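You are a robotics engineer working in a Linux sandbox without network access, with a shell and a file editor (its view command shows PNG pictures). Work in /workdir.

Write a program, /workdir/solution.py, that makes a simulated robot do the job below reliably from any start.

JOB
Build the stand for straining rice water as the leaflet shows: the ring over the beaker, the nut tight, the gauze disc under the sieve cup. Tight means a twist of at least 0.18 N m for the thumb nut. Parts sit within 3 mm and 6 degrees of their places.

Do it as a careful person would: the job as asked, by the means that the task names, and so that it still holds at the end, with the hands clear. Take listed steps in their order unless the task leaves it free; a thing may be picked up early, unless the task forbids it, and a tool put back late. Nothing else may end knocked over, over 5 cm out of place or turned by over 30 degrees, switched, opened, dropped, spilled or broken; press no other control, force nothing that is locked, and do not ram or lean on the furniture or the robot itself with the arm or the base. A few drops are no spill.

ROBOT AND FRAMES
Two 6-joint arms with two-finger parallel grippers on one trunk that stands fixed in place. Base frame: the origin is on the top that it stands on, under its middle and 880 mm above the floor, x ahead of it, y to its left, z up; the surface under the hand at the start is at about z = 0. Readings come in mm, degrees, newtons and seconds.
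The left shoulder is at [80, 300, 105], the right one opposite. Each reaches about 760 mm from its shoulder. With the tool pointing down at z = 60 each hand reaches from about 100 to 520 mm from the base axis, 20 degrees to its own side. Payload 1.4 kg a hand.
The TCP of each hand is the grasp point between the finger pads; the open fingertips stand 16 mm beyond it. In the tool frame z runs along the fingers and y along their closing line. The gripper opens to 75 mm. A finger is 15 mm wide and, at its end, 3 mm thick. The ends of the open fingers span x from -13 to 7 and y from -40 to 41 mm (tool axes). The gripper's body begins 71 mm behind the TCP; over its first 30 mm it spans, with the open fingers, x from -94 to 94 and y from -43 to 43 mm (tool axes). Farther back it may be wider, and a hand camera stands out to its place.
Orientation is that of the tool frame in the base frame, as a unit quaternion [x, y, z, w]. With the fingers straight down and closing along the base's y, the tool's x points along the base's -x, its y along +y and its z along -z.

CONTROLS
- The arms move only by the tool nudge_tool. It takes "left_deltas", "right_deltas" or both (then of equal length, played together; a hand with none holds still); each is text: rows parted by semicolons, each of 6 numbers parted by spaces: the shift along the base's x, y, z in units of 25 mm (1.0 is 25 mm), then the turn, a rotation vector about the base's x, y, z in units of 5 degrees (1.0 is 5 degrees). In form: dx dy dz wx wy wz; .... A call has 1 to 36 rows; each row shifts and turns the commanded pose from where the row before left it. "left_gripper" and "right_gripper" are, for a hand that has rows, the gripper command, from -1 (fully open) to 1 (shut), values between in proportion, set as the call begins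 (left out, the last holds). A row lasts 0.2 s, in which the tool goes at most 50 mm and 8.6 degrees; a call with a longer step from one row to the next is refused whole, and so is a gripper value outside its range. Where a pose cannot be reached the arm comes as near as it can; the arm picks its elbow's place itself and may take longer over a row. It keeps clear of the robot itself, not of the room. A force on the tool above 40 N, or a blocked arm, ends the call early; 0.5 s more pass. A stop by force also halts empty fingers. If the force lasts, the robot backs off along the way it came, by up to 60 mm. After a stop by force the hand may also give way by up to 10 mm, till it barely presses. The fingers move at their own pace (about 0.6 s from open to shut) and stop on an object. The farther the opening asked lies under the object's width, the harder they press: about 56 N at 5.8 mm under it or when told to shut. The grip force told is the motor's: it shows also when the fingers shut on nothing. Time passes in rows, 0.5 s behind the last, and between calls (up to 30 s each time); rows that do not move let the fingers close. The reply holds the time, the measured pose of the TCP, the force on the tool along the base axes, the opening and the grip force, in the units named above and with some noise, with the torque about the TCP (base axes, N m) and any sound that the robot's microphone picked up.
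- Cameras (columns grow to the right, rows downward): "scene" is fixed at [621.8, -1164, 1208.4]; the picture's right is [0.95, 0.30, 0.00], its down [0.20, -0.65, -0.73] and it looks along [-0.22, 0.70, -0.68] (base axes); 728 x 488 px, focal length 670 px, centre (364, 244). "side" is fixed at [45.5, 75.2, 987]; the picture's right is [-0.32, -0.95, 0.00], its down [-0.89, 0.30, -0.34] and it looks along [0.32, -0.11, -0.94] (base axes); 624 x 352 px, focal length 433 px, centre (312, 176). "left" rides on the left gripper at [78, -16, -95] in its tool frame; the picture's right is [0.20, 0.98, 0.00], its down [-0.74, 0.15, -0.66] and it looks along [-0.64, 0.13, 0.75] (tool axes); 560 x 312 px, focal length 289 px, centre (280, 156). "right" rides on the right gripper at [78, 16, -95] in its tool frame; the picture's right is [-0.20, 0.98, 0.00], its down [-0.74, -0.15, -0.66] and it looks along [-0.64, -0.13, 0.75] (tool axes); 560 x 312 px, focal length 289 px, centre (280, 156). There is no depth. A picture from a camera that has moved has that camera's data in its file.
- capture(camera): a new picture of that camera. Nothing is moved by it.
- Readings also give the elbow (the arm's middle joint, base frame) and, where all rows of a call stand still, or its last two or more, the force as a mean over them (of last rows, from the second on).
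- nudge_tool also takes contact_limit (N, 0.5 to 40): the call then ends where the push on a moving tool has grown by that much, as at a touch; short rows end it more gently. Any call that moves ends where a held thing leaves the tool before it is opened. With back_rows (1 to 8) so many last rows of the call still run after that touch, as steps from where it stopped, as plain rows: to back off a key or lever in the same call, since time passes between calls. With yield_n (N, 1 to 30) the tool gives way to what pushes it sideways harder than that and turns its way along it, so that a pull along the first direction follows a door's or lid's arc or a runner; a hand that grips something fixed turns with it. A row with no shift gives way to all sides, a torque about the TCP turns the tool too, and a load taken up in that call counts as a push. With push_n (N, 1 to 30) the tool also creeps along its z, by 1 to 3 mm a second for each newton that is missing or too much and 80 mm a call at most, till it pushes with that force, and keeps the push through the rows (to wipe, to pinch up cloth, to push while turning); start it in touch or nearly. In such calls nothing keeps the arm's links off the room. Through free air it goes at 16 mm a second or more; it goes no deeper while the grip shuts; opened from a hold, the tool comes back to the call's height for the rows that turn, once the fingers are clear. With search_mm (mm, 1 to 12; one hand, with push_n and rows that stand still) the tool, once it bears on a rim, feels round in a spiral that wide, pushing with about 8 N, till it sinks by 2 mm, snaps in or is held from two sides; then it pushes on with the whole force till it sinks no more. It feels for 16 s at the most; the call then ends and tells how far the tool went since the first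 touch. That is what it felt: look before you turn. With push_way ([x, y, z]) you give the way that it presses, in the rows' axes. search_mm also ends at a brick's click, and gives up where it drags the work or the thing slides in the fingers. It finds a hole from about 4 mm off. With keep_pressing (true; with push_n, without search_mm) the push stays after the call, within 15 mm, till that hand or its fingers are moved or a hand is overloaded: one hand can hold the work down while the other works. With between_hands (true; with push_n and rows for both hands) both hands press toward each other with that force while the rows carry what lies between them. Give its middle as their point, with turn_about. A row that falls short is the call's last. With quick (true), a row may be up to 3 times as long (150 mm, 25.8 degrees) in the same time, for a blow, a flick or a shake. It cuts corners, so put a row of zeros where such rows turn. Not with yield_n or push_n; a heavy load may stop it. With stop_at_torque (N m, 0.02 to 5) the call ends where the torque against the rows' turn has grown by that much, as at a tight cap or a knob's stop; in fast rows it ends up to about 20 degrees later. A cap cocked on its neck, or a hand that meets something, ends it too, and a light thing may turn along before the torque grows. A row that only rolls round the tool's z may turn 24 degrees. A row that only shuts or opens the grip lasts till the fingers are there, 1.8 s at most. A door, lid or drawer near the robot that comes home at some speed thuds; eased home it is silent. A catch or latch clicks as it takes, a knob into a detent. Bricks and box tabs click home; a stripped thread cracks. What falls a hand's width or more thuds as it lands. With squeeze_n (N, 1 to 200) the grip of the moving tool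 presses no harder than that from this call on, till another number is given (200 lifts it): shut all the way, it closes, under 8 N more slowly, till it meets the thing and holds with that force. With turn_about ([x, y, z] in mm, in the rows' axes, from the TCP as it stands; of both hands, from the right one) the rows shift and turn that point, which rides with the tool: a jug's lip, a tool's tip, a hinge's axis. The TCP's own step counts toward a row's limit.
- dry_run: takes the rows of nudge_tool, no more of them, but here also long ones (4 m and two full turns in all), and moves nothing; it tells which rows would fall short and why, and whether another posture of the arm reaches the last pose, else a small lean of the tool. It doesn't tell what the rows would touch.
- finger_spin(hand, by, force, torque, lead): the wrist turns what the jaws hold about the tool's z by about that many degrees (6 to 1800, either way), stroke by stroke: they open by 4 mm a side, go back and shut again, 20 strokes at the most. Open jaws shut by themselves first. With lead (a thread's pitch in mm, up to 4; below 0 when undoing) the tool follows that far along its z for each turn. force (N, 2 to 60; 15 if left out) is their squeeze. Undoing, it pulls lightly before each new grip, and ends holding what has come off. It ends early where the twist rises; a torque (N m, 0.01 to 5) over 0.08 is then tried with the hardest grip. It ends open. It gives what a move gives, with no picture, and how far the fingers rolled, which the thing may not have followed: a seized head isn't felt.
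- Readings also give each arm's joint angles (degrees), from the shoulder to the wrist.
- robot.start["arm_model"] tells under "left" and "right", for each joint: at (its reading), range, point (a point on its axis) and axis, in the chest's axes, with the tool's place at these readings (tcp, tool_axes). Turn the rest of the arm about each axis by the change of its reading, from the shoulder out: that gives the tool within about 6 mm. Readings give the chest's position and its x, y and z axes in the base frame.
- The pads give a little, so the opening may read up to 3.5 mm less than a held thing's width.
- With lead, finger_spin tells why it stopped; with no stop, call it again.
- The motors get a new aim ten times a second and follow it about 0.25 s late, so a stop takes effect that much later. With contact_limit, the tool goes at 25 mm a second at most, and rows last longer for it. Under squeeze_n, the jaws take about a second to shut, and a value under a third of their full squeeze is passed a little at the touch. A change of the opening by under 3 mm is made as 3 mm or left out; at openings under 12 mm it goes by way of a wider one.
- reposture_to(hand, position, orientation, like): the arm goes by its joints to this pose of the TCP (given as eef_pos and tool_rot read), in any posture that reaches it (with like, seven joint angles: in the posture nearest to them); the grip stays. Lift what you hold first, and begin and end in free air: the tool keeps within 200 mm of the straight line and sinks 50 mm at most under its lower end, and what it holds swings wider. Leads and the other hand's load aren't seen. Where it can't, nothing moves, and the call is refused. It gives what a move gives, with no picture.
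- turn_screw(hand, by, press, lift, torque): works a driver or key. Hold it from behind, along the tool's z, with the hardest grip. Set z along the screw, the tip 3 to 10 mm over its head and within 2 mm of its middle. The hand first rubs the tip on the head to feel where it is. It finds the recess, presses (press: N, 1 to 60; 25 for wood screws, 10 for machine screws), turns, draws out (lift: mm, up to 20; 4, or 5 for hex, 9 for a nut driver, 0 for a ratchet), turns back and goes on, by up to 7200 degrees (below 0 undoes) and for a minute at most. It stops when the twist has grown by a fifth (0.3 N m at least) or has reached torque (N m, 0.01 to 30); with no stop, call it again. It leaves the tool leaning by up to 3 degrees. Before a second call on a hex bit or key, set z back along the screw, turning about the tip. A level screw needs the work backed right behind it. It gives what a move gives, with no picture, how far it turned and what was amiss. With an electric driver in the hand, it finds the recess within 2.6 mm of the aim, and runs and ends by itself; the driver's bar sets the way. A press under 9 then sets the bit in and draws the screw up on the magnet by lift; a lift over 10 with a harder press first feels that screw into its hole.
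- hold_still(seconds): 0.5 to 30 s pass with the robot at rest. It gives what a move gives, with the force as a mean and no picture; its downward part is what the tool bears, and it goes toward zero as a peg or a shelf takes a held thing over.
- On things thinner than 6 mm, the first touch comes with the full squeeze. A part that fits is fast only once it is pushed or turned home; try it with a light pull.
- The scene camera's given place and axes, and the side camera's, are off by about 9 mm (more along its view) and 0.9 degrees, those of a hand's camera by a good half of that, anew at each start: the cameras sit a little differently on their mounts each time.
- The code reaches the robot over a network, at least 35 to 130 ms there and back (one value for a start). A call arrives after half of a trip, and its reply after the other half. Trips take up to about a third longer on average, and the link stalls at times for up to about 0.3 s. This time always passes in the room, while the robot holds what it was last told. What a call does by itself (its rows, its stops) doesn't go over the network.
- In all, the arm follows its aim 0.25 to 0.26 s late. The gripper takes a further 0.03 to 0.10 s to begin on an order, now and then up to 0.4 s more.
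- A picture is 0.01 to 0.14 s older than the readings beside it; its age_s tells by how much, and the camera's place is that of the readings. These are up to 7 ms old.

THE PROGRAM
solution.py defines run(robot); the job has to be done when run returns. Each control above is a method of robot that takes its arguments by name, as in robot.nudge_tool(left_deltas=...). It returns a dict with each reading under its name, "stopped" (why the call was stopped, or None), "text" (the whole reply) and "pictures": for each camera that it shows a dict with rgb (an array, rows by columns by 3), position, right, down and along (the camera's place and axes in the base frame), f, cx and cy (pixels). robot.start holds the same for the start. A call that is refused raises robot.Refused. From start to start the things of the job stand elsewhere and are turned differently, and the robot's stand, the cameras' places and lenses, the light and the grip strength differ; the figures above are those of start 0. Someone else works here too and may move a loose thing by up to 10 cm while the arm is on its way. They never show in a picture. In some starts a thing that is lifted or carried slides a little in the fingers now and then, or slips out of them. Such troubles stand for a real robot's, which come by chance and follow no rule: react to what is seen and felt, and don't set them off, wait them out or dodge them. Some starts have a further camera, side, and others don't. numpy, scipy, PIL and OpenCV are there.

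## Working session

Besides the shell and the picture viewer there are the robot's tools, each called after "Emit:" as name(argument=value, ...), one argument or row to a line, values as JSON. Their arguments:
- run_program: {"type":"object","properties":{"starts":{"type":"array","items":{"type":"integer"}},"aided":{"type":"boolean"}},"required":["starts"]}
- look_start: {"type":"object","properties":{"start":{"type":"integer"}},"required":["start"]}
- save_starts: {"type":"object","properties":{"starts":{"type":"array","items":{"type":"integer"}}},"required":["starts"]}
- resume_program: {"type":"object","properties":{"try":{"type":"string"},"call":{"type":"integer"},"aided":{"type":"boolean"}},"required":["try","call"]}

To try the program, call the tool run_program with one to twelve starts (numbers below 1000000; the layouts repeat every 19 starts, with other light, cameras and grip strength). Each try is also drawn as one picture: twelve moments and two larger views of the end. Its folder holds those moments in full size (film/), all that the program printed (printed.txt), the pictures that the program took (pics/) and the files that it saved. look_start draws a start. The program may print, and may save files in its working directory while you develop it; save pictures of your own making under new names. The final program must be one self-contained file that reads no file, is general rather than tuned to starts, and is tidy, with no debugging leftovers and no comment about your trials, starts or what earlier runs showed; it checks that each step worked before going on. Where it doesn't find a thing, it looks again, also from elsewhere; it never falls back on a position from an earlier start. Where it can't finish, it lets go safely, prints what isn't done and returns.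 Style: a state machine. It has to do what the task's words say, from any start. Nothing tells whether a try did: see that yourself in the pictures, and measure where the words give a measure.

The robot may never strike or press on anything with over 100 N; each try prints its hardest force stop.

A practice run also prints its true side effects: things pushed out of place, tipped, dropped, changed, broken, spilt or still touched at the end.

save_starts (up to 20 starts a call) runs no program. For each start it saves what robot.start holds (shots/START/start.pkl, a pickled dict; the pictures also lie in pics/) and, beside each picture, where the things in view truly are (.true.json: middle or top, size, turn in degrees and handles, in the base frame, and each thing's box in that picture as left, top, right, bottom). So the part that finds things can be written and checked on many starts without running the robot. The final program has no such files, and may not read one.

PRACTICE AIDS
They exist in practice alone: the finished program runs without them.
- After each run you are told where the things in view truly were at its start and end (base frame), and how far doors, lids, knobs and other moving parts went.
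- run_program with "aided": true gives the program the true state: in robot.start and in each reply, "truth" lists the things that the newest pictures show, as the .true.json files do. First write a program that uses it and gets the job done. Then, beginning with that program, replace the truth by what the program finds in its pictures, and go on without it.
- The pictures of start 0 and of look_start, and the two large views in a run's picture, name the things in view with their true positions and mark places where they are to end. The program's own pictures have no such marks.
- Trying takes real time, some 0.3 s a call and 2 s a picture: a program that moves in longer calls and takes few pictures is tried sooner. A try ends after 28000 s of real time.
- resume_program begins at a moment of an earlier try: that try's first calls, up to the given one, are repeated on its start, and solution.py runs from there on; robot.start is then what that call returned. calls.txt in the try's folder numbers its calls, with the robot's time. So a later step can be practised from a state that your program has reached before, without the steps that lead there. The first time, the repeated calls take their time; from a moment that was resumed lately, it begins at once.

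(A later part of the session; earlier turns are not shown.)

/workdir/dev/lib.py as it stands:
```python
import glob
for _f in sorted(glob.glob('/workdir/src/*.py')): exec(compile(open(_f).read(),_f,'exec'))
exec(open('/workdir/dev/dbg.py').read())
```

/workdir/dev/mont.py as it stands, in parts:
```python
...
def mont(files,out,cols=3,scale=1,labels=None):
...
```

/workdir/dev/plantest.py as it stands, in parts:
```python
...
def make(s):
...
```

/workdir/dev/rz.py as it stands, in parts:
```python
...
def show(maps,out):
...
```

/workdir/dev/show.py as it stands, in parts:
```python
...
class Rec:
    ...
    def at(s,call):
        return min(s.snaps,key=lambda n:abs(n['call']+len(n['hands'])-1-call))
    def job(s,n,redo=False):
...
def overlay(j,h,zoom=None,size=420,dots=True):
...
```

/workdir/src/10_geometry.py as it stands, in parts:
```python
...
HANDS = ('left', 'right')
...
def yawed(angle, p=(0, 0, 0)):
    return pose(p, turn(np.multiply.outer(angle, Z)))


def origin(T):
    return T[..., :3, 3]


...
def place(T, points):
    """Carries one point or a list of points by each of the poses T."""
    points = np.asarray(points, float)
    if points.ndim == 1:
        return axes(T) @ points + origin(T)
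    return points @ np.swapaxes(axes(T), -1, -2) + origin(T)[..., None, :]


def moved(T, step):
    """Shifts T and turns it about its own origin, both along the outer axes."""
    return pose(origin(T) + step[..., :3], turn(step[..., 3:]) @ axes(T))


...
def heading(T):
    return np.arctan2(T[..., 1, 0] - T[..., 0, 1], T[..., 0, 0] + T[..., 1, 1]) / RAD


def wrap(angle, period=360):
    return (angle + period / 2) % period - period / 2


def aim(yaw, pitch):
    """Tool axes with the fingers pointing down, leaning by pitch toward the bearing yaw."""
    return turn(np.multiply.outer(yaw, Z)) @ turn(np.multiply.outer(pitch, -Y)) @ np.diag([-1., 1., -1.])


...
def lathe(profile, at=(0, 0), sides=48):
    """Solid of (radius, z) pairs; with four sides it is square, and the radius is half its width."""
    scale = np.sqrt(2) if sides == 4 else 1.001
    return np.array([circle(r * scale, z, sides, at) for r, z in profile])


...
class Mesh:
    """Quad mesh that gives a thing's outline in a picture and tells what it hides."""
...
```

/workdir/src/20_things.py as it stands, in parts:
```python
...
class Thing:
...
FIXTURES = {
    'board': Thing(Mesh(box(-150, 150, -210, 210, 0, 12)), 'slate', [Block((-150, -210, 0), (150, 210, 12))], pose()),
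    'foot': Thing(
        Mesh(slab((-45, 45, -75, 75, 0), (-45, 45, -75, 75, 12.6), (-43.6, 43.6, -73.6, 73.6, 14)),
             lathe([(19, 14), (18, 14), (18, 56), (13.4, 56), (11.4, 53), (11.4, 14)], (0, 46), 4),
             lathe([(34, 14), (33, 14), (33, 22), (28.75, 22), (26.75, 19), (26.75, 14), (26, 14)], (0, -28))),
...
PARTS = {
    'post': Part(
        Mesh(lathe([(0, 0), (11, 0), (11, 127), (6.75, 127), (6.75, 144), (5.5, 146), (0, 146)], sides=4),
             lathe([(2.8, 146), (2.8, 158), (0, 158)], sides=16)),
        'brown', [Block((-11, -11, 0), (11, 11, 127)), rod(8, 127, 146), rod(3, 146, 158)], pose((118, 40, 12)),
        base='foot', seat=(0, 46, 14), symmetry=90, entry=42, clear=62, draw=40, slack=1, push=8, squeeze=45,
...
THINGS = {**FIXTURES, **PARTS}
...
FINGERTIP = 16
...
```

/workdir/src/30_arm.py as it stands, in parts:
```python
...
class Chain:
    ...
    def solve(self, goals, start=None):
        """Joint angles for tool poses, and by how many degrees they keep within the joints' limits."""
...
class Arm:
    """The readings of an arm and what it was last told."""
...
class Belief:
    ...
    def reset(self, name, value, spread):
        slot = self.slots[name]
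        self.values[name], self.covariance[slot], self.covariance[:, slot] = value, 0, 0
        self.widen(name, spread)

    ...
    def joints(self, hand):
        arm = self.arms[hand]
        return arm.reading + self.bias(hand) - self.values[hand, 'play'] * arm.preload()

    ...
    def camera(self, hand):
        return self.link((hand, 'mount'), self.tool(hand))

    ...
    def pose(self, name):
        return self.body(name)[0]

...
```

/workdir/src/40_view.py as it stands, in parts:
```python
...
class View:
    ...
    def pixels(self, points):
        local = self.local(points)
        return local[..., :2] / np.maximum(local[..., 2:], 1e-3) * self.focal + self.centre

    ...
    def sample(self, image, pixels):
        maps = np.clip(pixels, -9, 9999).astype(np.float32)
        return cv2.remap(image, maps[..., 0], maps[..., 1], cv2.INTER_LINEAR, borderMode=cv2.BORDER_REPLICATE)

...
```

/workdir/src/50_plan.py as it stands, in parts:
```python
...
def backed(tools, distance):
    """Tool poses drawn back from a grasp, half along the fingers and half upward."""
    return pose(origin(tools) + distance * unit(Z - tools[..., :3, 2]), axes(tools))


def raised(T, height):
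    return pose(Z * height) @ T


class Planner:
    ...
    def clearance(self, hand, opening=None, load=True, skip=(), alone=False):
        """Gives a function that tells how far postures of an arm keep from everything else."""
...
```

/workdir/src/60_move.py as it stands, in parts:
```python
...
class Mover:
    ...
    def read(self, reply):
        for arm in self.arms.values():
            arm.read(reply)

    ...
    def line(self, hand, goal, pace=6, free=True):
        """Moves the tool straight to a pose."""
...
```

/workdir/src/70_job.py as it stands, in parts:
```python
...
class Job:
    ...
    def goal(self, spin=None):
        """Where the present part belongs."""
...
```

View /workdir/runs/012_start25/film.png

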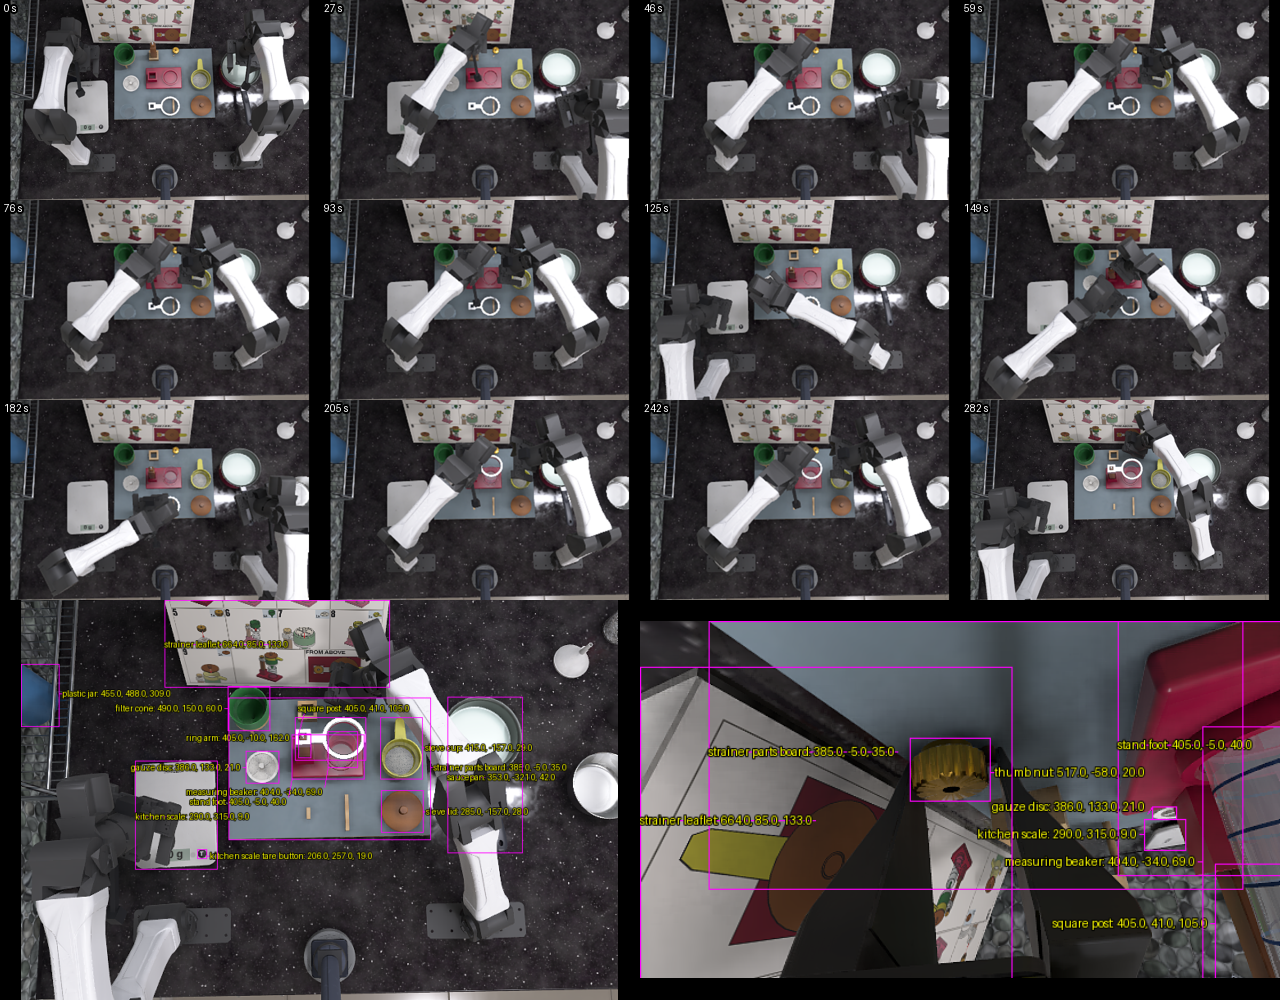

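```bash
cd /workdir && python3 dev/show.py 012 169 172 plain 70r 107l && cat > dev/joints.py <<'E'
exec(open('/workdir/dev/show.py').read().split("if __name__")[0])
np.set_printoptions(precision=2,suppress=True,linewidth=220,sign=' ',floatmode='fixed')
def history(R):
    """per nudge: hand, commands of all rows, reading before and after"""
    arms={h:Arm(h,R.start) for h in HANDS}; T={h:arms[h].pose.copy() for h in HANDS}; out=[]
    for i,(n,k,r) in enumerate(R.calls[1:],1):
        if isinstance(r,str) or n=='capture': continue
        before={h:arms[h].reading.copy() for h in HANDS}; c0={h:arms[h].command.copy() for h in HANDS}
        for a in arms.values(): a.read(r)
        if n=='reposture_to':
            h=k['hand']; T[h]=pose(k['position'],Rotation.from_quat(k['orientation']).as_matrix()); arms[h].command=arms[h].chain.solve(T[h],arms[h].reading)[0]
        elif n=='nudge_tool':
            for h in HANDS:
                if h+'_deltas' in k:
                    Ts=[]
                    for row in k[h+'_deltas'].split(';'):
                        T[h]=moved(T[h],np.array(row.split(),float)*[25,25,25,5,5,5]); Ts.append(T[h])
                    q=arms[h].chain.solve(np.array(Ts),arms[h].reading)[0]; arms[h].command=q[-1]
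                    out.append(dict(i=i,hand=h,cmds=q,c0=c0[h],before=before[h],after=arms[h].reading.copy(),stopped=r['stopped'],wrench=arms[h].wrench,t=r['t']))
    return out
if __name__=='__main__':
    R=Rec(sys.argv[1]); rng=[tuple(map(int,a.split('-'))) for a in sys.argv[2:]]
    for e in history(R):
        if any(a<=e['i']<=b for a,b in rng):
            d=e['cmds']-e['before']; ext=d[np.argmax(abs(d),0),range(6)]
            print(e['i'],e['hand'][0],len(d),'peak',ext,'moved',e['after']-e['before'],'lag',e['cmds'][-1]-e['after'])
E
python3 dev/joints.py 012 8-20 125-152
```

```text
8 l 1 peak [-0.73  1.84 -1.72 -1.08  0.74  0.78] moved [-0.14  0.00 -0.06 -0.05  0.10  0.04] lag [-0.60  1.84 -1.66 -1.03  0.64  0.74]
9 l 7 peak [-1.54 -2.23  9.13 -8.73 -2.16 -1.81] moved [-0.84 -0.42  8.34 -7.53 -1.02 -0.89] lag [-0.70 -1.81  0.79 -1.20 -1.15 -0.93]
10 l 3 peak [-0.23 -2.88  0.53 -1.96 -0.43  1.71] moved [ 0.05 -0.29  0.62 -0.31  0.03  0.41] lag [-0.28 -1.00 -0.10 -0.48 -0.46  0.35]
11 l 3 peak [-0.26 -3.21  0.55 -2.09  1.60 -1.76] moved [-0.04 -0.88  1.53 -0.85  0.19 -0.36] lag [-0.23 -0.45 -0.99 -0.11  0.52 -0.44]
12 l 3 peak [-0.28 -2.76  0.58 -2.36 -1.64 -0.54] moved [-0.03 -0.19  1.15 -0.99 -0.35 -0.06] lag [-0.25 -1.08 -0.58 -0.31 -0.41 -0.48]
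13 l 4 peak [-0.27 -2.31  0.56 -1.80 -0.49 -0.54] moved [-0.04 -0.49  0.50 -0.51 -0.06  0.03] lag [-0.24 -1.19  0.06 -0.68 -0.43 -0.57]
14 l 3 peak [-0.28 -3.43  0.55 -1.56 -0.49 -0.53] moved [ 0.05 -0.31  0.64 -0.32  0.07  0.02] lag [-0.33 -1.14 -0.11 -0.74 -0.56 -0.55]
15 l 4 peak [-0.25 -2.11  0.54 -2.00 -0.47 -1.56] moved [-0.05 -0.01 -0.02 -0.03 -0.10 -0.16] lag [-0.20 -1.46  0.56 -1.22 -0.37 -0.52]
17 l 4 peak [-0.90  3.01 -2.43 -1.75 -0.98 -1.10] moved [-0.47  1.32 -1.13 -0.58 -0.28 -0.22] lag [-0.43  1.68 -1.31 -1.17 -0.71 -0.89]
18 l 3 peak [-0.22  2.03 -0.67 -0.68 -1.58 -0.50] moved [ 0.01 -0.05  0.01 -0.14 -0.27 -0.05] lag [-0.23  0.99 -0.69 -0.53 -0.40 -0.45]
19 l 3 peak [-0.27  2.41 -0.68  2.06 -0.51 -0.54] moved [-0.02  0.06 -0.08  0.29 -0.03  0.01] lag [-0.24  0.92 -0.60  0.61 -0.48 -0.55]
20 l 3 peak [-0.26  2.47 -0.68  0.73 -0.50  1.68] moved [-0.01  0.07 -0.02 -0.02  0.03  0.22] lag [-0.25  0.88 -0.66  0.74 -0.53  0.59]
125 l 4 peak [-0.75 -2.64  4.66 -4.44 -1.26  1.34] moved [-0.16 -0.17  3.53 -2.33 -0.37  0.26] lag [-0.59 -2.47  1.14 -2.11 -0.89  1.09]
126 l 4 peak [-0.34 -2.36  0.52 -2.73 -0.51  3.02] moved [-0.02 -0.24  0.10 -0.45  0.06  1.77] lag [-0.33 -1.53  0.42 -0.74 -0.57  0.79]
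127 l 4 peak [-0.35 -2.14  0.53 -0.83 -1.71  0.47] moved [-0.02 -0.01  0.02  0.01 -0.29  0.01] lag [-0.33 -1.53  0.51 -0.84 -0.48  0.46]
128 l 4 peak [-0.35 -2.12  0.53 -0.83 -0.53  0.50] moved [ 0.02 -0.05  0.15  0.03  0.01 -0.06] lag [-0.37 -1.47  0.38 -0.85 -0.54  0.56]
129 l 4 peak [-0.35 -2.23  0.53 -2.46 -0.53 -2.40] moved [ 0.01 -0.10  0.23 -0.03  0.03 -0.92] lag [-0.36 -1.53  0.30 -1.08 -0.56 -0.20]
130 l 4 peak [-0.35 -2.27  0.54 -3.16 -0.53  2.00] moved [-0.04 -0.28  0.69 -0.54 -0.04  0.33] lag [-0.31 -1.39 -0.16 -0.73 -0.49  0.66]
131 l 4 peak [-0.36 -2.42  0.55 -3.19 -1.47  0.48] moved [-0.03 -0.64  0.68 -0.95 -0.17  0.06] lag [-0.33 -1.18 -0.13 -0.39 -0.52  0.43]
132 l 4 peak [-0.35 -2.08  0.55 -0.85 -0.53  1.84] moved [ 0.00 -0.06  0.31 -0.00  0.05  0.28] lag [-0.36 -1.43  0.23 -0.84 -0.58  0.50]
133 l 4 peak [-0.35 -2.30  0.54 -2.47 -0.53  0.50] moved [-0.00 -0.32  0.43 -0.17 -0.02  0.00] lag [-0.35 -1.38  0.11 -1.01 -0.51  0.50]
134 l 4 peak [-0.35 -2.24  0.54 -3.04 -0.53  0.50] moved [-0.00 -0.17  0.77 -0.49  0.01  0.01] lag [-0.35 -1.47 -0.23 -0.89 -0.54  0.49]
135 l 4 peak [-0.35 -2.53  0.55 -2.25 -0.53  0.50] moved [-0.01 -0.33  0.19 -0.45 -0.01  0.00] lag [-0.34 -1.60  0.36 -1.09 -0.52  0.50]
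138 l 4 peak [ 1.18 -1.35  2.03 -2.61  1.40 -2.73] moved [ 0.75  0.02  1.09 -0.62  0.57 -1.80] lag [ 0.43 -1.38  0.94 -1.99  0.83 -0.92]
139 l 3 peak [ 0.22 -0.67  0.52 -2.93  1.45 -0.50] moved [ 0.11 -0.02  0.13 -0.50  0.42  0.04] lag [ 0.11 -0.64  0.39 -0.78  0.22 -0.54]
140 l 3 peak [ 0.30 -0.69  0.53 -0.83  1.38  2.31] moved [ 0.08 -0.01  0.03  0.00  0.33  0.60] lag [ 0.22 -0.68  0.50 -0.83  0.41  0.48]
143 l 3 peak [ 0.24 -0.69  0.53 -0.83 -1.56  1.88] moved [-0.00 -0.03  0.04  0.04 -0.38  0.32] lag [ 0.24 -0.66  0.49 -0.87 -0.40  0.48]
144 l 3 peak [ 0.23 -0.69  0.53 -0.83  1.32  2.19] moved [ 0.02 -0.01  0.06 -0.06  0.28  0.46] lag [ 0.21 -0.67  0.46 -0.77  0.47  0.51]
145 l 3 peak [ 0.24 -0.69  0.53 -0.83  0.45 -1.67] moved [ 0.04  0.00 -0.00  0.02  0.02 -0.24] lag [ 0.20 -0.69  0.53 -0.85  0.43 -0.70]
146 l 3 peak [ 0.25 -0.68  0.53 -0.83  1.10 -0.52] moved [-0.04  0.01 -0.02  0.03  0.09 -0.04] lag [ 0.28 -0.69  0.55 -0.86  0.51 -0.48]
147 l 3 peak [ 0.22 -0.68  0.53 -0.83  0.45  2.10] moved [-0.00 -0.01  0.01 -0.02 -0.03  0.60] lag [ 0.23 -0.68  0.52 -0.81  0.47  0.38]
148 l 3 peak [ 0.24 -0.69  0.53 -0.83  0.45 -1.86] moved [-0.02  0.02 -0.02  0.04 -0.04 -0.72] lag [ 0.26 -0.71  0.55 -0.87  0.49 -0.21]
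149 l 3 peak [ 0.23 -0.68  0.53 -0.83  0.45  2.17] moved [ 0.02 -0.06  0.09 -0.07  0.02  0.61] lag [ 0.21 -0.63  0.44 -0.76  0.42  0.46]
150 l 3 peak [ 0.25 -0.69  0.53 -0.83  0.45 -1.33] moved [ 0.06  0.03 -0.04  0.04  0.10 -0.21] lag [ 0.18 -0.72  0.57 -0.88  0.35 -0.64]
151 l 3 peak [ 0.26 -0.68  0.53 -0.83  1.10 -0.52] moved [-0.03 -0.01  0.00  0.01  0.06 -0.02] lag [ 0.28 -0.67  0.52 -0.84  0.51 -0.50]
152 l 3 peak [ 0.22 -0.69  0.53 -0.83  0.45  1.88] moved [ 0.04 -0.01  0.04 -0.01  0.10  0.35] lag [ 0.19 -0.68  0.49 -0.83  0.35  0.61]
```

View /workdir/v/a.png

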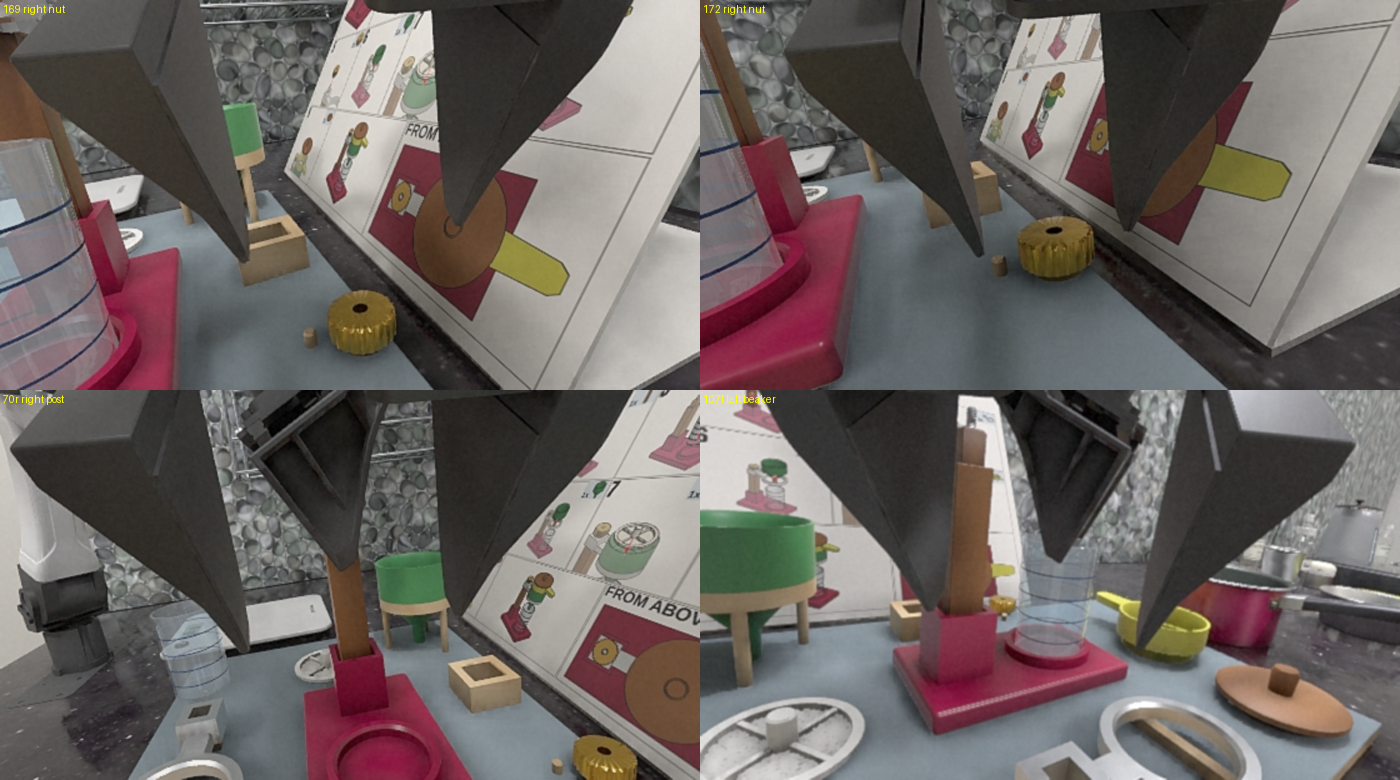

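```bash
cd /workdir && cat > /tmp/m.py <<'E'
exec(open('/workdir/dev/show.py').read().split("if __name__")[0])
R=Rec('012')
def ortho(j,h,x0,x1,y0,y1,z,k):
    v=j.eyes.views[h]; v.pose=j.belief.camera(h)[0]
    xs=np.arange(x1,x0,-1/k); ys=np.arange(y1,y0,-1/k); P=np.stack(np.broadcast_arrays(xs[:,None],ys[None,:],float(z)),-1)
    im=(255*(np.clip(v.sample(v.raw,v.pixels(P)),0,255)/255)**.7).astype(np.uint8)
    for x in range(int(np.ceil(x0/10))*10,x1,10): cv2.line(im,(0,int((x1-x)*k)),(8,int((x1-x)*k)),(255,255,0)); cv2.putText(im,str(x),(10,int((x1-x)*k)+4),0,.35,(255,255,0))
    for y in range(int(np.ceil(y0/20))*20,y1,20): cv2.line(im,(int((y1-y)*k),0),(int((y1-y)*k),8),(255,255,0)); cv2.putText(im,str(y),(int((y1-y)*k)-10,20),0,.35,(255,255,0))
    return im
THINGS['peg']=FIXTURES['peg']=Thing(Mesh(lathe([(0,0),(2.5,0),(2.5,7),(0,7)],sides=16)),'wood',[],pose((118,-45,12)))
ims=[]
for c,h in((169,'right'),(172,'right'),(70,'right')):
    j=R.job(R.at(c)); ims.append(overlay(j,h,'peg'))
j=R.job(R.at(120)); ims.append(ortho(j,'left',-150,-50,-70,70,20,3))
j=R.job(R.at(114)); ims.append(ortho(j,'left',-150,-50,-70,70,12,3))
mont(ims,'/workdir/v/a.png',3)
E
python3 /tmp/m.py; cat > dev/lags.py <<'E'
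exec(open('/workdir/dev/joints.py').read().split("if __name__")[0])
rows=[]
for run in sys.argv[1:]:
    R=Rec(run)
    for e in history(R):
        c=np.vstack([e['c0'],e['cmds']])
        if len(c)<5 or e['stopped']: continue
        for j in range(6):
            d=np.diff(c[:,j]); s=np.sign(d[-2]+d[-1])
            k=len(d)
            while k>0 and d[k-1]*s>=-1e-3: k-=1
            run_=(c[-1,j]-c[k,j])*s; mv=(e['after'][j]-e['before'][j])
            if run_>4 and abs(d[-3:].sum())>.15 and abs(d[-1])<1.2: rows.append((R.run[-11:],e['i'],e['hand'],j,s,(c[-1,j]-e['after'][j])*s,abs(d[-3:].sum()),e['after']))
for j in range(6):
  for h in HANDS:
    for s in(1,-1):
        L=[r for r in rows if r[3]==j and r[4]==s and r[2]==h]
        print(j+1,h[0],s,' '.join('%.2f'%r[5]+('@%d'%r[7][1] if j in(1,2) else '') for r in L))
E
python3 dev/lags.py 012
```

```text
Traceback (most recent call last):
  File "/workdir/dev/lags.py", line 1, in <module>
    exec(open('/workdir/dev/joints.py').read().split("if __name__")[0])
    ~~~~^^^^^^^^^^^^^^^^^^^^^^^^^^^^^^^^^^^^^^^^^^^^^^^^^^^^^^^^^^^^^^^
  File "<string>", line 1
    exec(open('/workdir/dev/show.py').read().split("
                                                   ^
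SyntaxError: unterminated string literal (detected at line 1)
```

View /workdir/v/a.png

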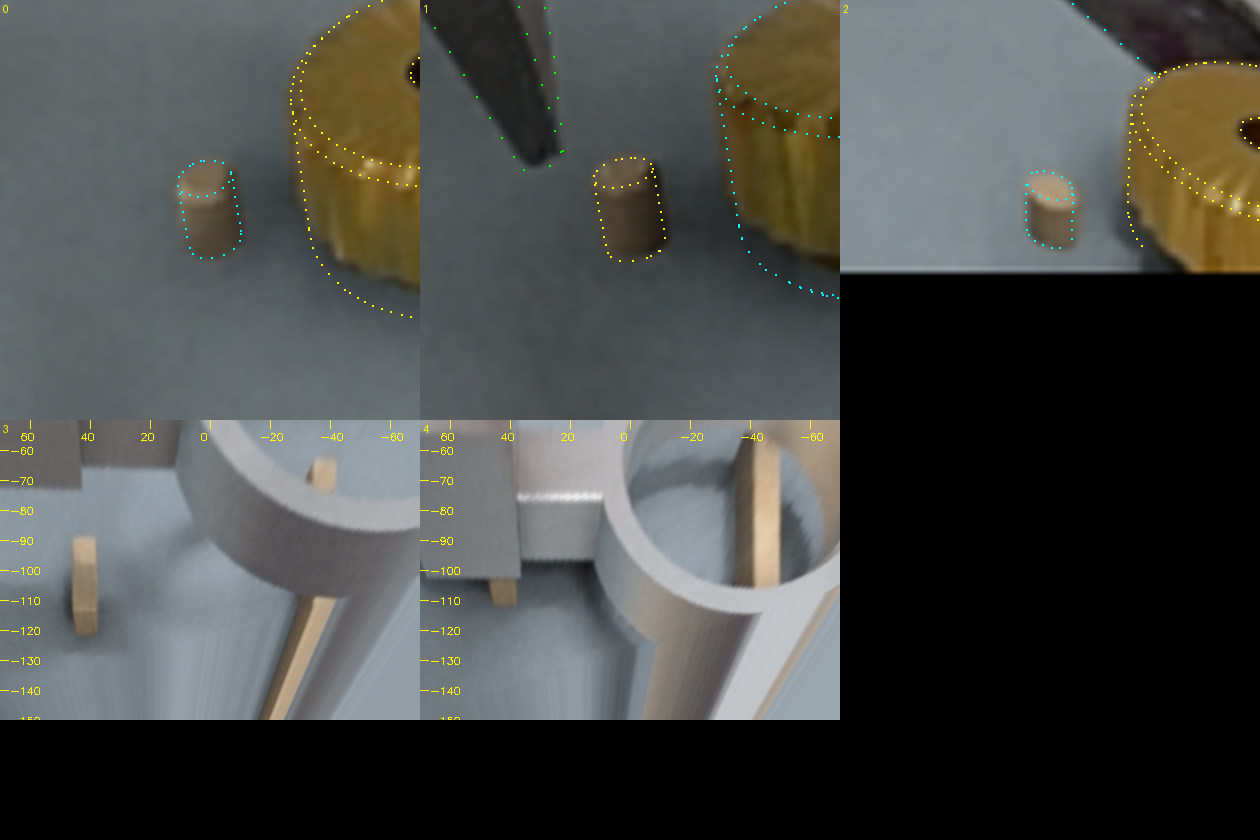

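```bash
cd /workdir && sed -i "s/split(\"if __name__\")\[0\])/split('\\\\nif __na'+'me__')[0])/" dev/joints.py dev/lags.py && head -1 dev/joints.py dev/lags.py && python3 dev/lags.py 012
```

```text
==> dev/joints.py <==
exec(open('/workdir/dev/show.py').read().split('\nif __na'+'me__')[0])

==> dev/lags.py <==
exec(open('/workdir/dev/joints.py').read().split('\nif __na'+'me__')[0])
1 l 1 0.61 0.34 0.41
1 l -1 0.73 1.04 0.68 0.23
1 r 1 0.45 0.19 0.42 0.32
1 r -1 0.40 1.00 0.76 0.70 0.56 0.31
2 l 1 1.84@44 1.68@42 0.82@49 0.50@-26 1.05@-6 1.14@0 1.23@21
2 l -1 1.82@24 1.86@22 0.79@-27 1.66@18 0.45@-27
2 r 1 1.22@14 1.61@31 0.85@31 1.22@21 1.55@13 2.28@43
2 r -1 0.86@-27 0.34@-27 0.66@-27
3 l 1 0.79@43 0.24@24 1.02@24 0.62@22 1.06@21 0.90@-6 0.74@0 1.03@2 1.14@21 1.23@18 0.62@-27
3 l -1 1.72@44 -0.11@49 0.93@21 1.32@-26 1.31@-27 1.41@2 1.83@21 0.79@18
3 r 1 0.58@-27 1.48@31 1.10@32 0.87@-27 0.50@44
3 r -1 1.66@14 0.94@31 1.20@33 1.27@20 2.19@13 2.13@43
4 l 1 0.49 1.29 0.82 1.35 0.73 1.02 1.11
4 l -1 1.08 1.20 1.76 1.15 1.56 1.30 1.29 1.45 2.11 1.75
4 r 1 1.36 1.11 1.60 1.55 1.40
4 r -1 1.08 1.32 2.03 1.69 1.71 0.73 1.22
5 l 1 0.74 0.95 0.72 0.85 0.71
5 l -1 1.15 0.79
5 r 1 0.69 0.57 0.79 0.89
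5 r -1 0.97 0.90 1.03 0.97 1.14
6 l 1 0.78 0.77 0.88 0.87 1.02
6 l -1 1.38 0.81 0.80
6 r 1 0.69 0.69 0.66 1.04
6 r -1 0.71 1.08 1.28 1.15
```

```bash
cd /workdir && cat > /tmp/c.py <<'E'
exec(open('/workdir/dev/plantest.py').read().split('\nif __na'+'me__')[0])
j,b=make(6); ch=j.arms['left'].chain; print(b,ch.low,ch.high,ch.zero)
for n in ['post','beaker','ring','nut','cone','disc']:
    j.belief.reset(n,j.goal(),np.ones(6)); j.todo.pop(0)
part=PARTS['cup']; now=j.belief.pose('cup'); goal=j.goal(); print(origin(goal))
for hand in HANDS:
  for grip in part.grips:
    print(hand,grip.point)
    for nm,T in(('pick',now),('put',goal)):
      for pitch in(0,15,25,35,45,60):
        bearing=wrap(np.arange(-180,180,15)-heading(T)); holds=pose(place(yawed(bearing,grip.axis),grip.point),aim(bearing,0*bearing+pitch))@pose((.5,0,grip.bite-FINGERTIP))
        P=T@holds; q,m=j.planner.solve(hand,np.array([P,backed(P,30),raised(P,28)])); room=j.planner.clearance(hand,18,False,['cup'],True)(q).min(0); m=m.min(0)
        print(nm[:2],'%2d'%pitch,''.join('   .' if a<4 else '%4d'%r for a,r in zip(m,room)))
    break
print('     ',''.join('%4d'%a for a in range(-180,180,15)))
E
python3 /tmp/c.py
```

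```text
[385.  -5.   0.] [-148.  -88.    2.  -88.    2. -118.] [173. 118. 175.  88. 178. 118.] [ 0.67 24.82 76.56 78.48 89.04  1.22]
[ 20. -28. 187.]
left (0, 39.9, 27)
pi  0    .   .   .   .   .   .   .   .   .   .   .   .   .   .   .   .   .   .   .   .   .   .   .   .
pi 15    .   .   .   .   .   .   .   .   .   .   .   .   .   .   .   .   .   .   .   .   .   .   .   .
pi 25    .   .   .   .   .   .   .   .   .   . -16  -9   .   .   .   .   .   .   .   .   .   .   .   .
pi 35    .   .   .   .   .   .   . -51 -28 -18 -16  -9  -8  -6   .   .   .   .   .   .   .   .   .   .
pi 45    .   .   .   .   .   . -42 -47 -40 -24 -18  -9  -5  -7   .   .   .   .   .   .   .   .   .   .
pi 60    .   .   .   .   . -30 -44 -51 -42 -30 -30 -30 -32 -43   .   .   .   .   .   .   .   .   .   .
pu  0    .   .   .   .   .   .   .   .   .   .   .   .   .   .   .   .   .   .   .   .   .   .   .   .
pu 15    .   .   .   .   .   .   .   .   .   .   .   .   .   .   .   .   .   .   .   .   .   .   .   .
pu 25    .   .   .   .   .   .   .   .   .   .   .   .   .   .   .   .   .   .   .   .   .   .   .   .
pu 35    .   .   .   .   .   .   .   .   .   8   8   8   .   .   .   .   .   .   .   .   .   .   .   .
pu 45    .   .   .   .   .   .   .   8   8   8   8   8   8   .   .   .   .   .   .   .   .   .   .   .
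pu 60    .   .   .   .   .   .   8   8   8   8   8   8   8   8   .   .   .   .   .   .   .   .   .   .
right (0, 39.9, 27)
pi  0    .   .   .   .   .   . -30 -38 -39 -22   1  -2  -8 -16 -25 -29 -27 -25 -16  -3  11  16   .   .
pi 15    .   .   .   .   .   . -40 -49 -42 -14  -8  -9  -8 -15 -24 -17   0  -8  -9  -9  -9   .   .   .
pi 25    .   .   .   .   .   .   . -46 -32 -15 -16 -10  -7 -14 -11   1   0 -23 -30 -30 -30   .   .   .
pi 35    .   .   .   .   .   .   .   . -37 -28 -25 -12  -8  -6   5  17   3 -24 -52 -52 -52   .   .   .
pi 45    .   .   .   .   .   .   .   . -40 -26 -32  -9  -5  -7  -6   4  -2 -26 -57 -76   .   .   .   .
pi 60    .   .   .   .   .   .   .   .   . -30 -30 -30 -32 -43 -35 -24 -18 -30 -57   .   .   .   .   .
pu  0    .   .   .   .   .   .   .   .   .   .   .   .   .   .   .   .   .   .   .   .   .   .   .   .
pu 15    .   .   .   .   .   .   .   .   .   .   .   .   .   .   .   .   .   .   .   .   .   .   .   .
pu 25    .   .   .   .   .   .   .   .   .   .   .   .   .   .   .   .   .   .   .   .   .   .   .   .
pu 35    .   .   .   .   .   .   .   .   .   .   .   .   .   8   8   8   8   8   .   .   .   .   .   .
pu 45    .   .   .   .   .   .   .   .   .   .   .   .   8   8   8   8   8   8   8   .   .   .   .   .
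pu 60    .   .   .   .   .   .   .   .   .   .   .   8   8   8   8   8   8   8   8   .   .   .   .   .
      -180-165-150-135-120-105 -90 -75 -60 -45 -30 -15   0  15  30  45  60  75  90 105 120 135 150 165
```

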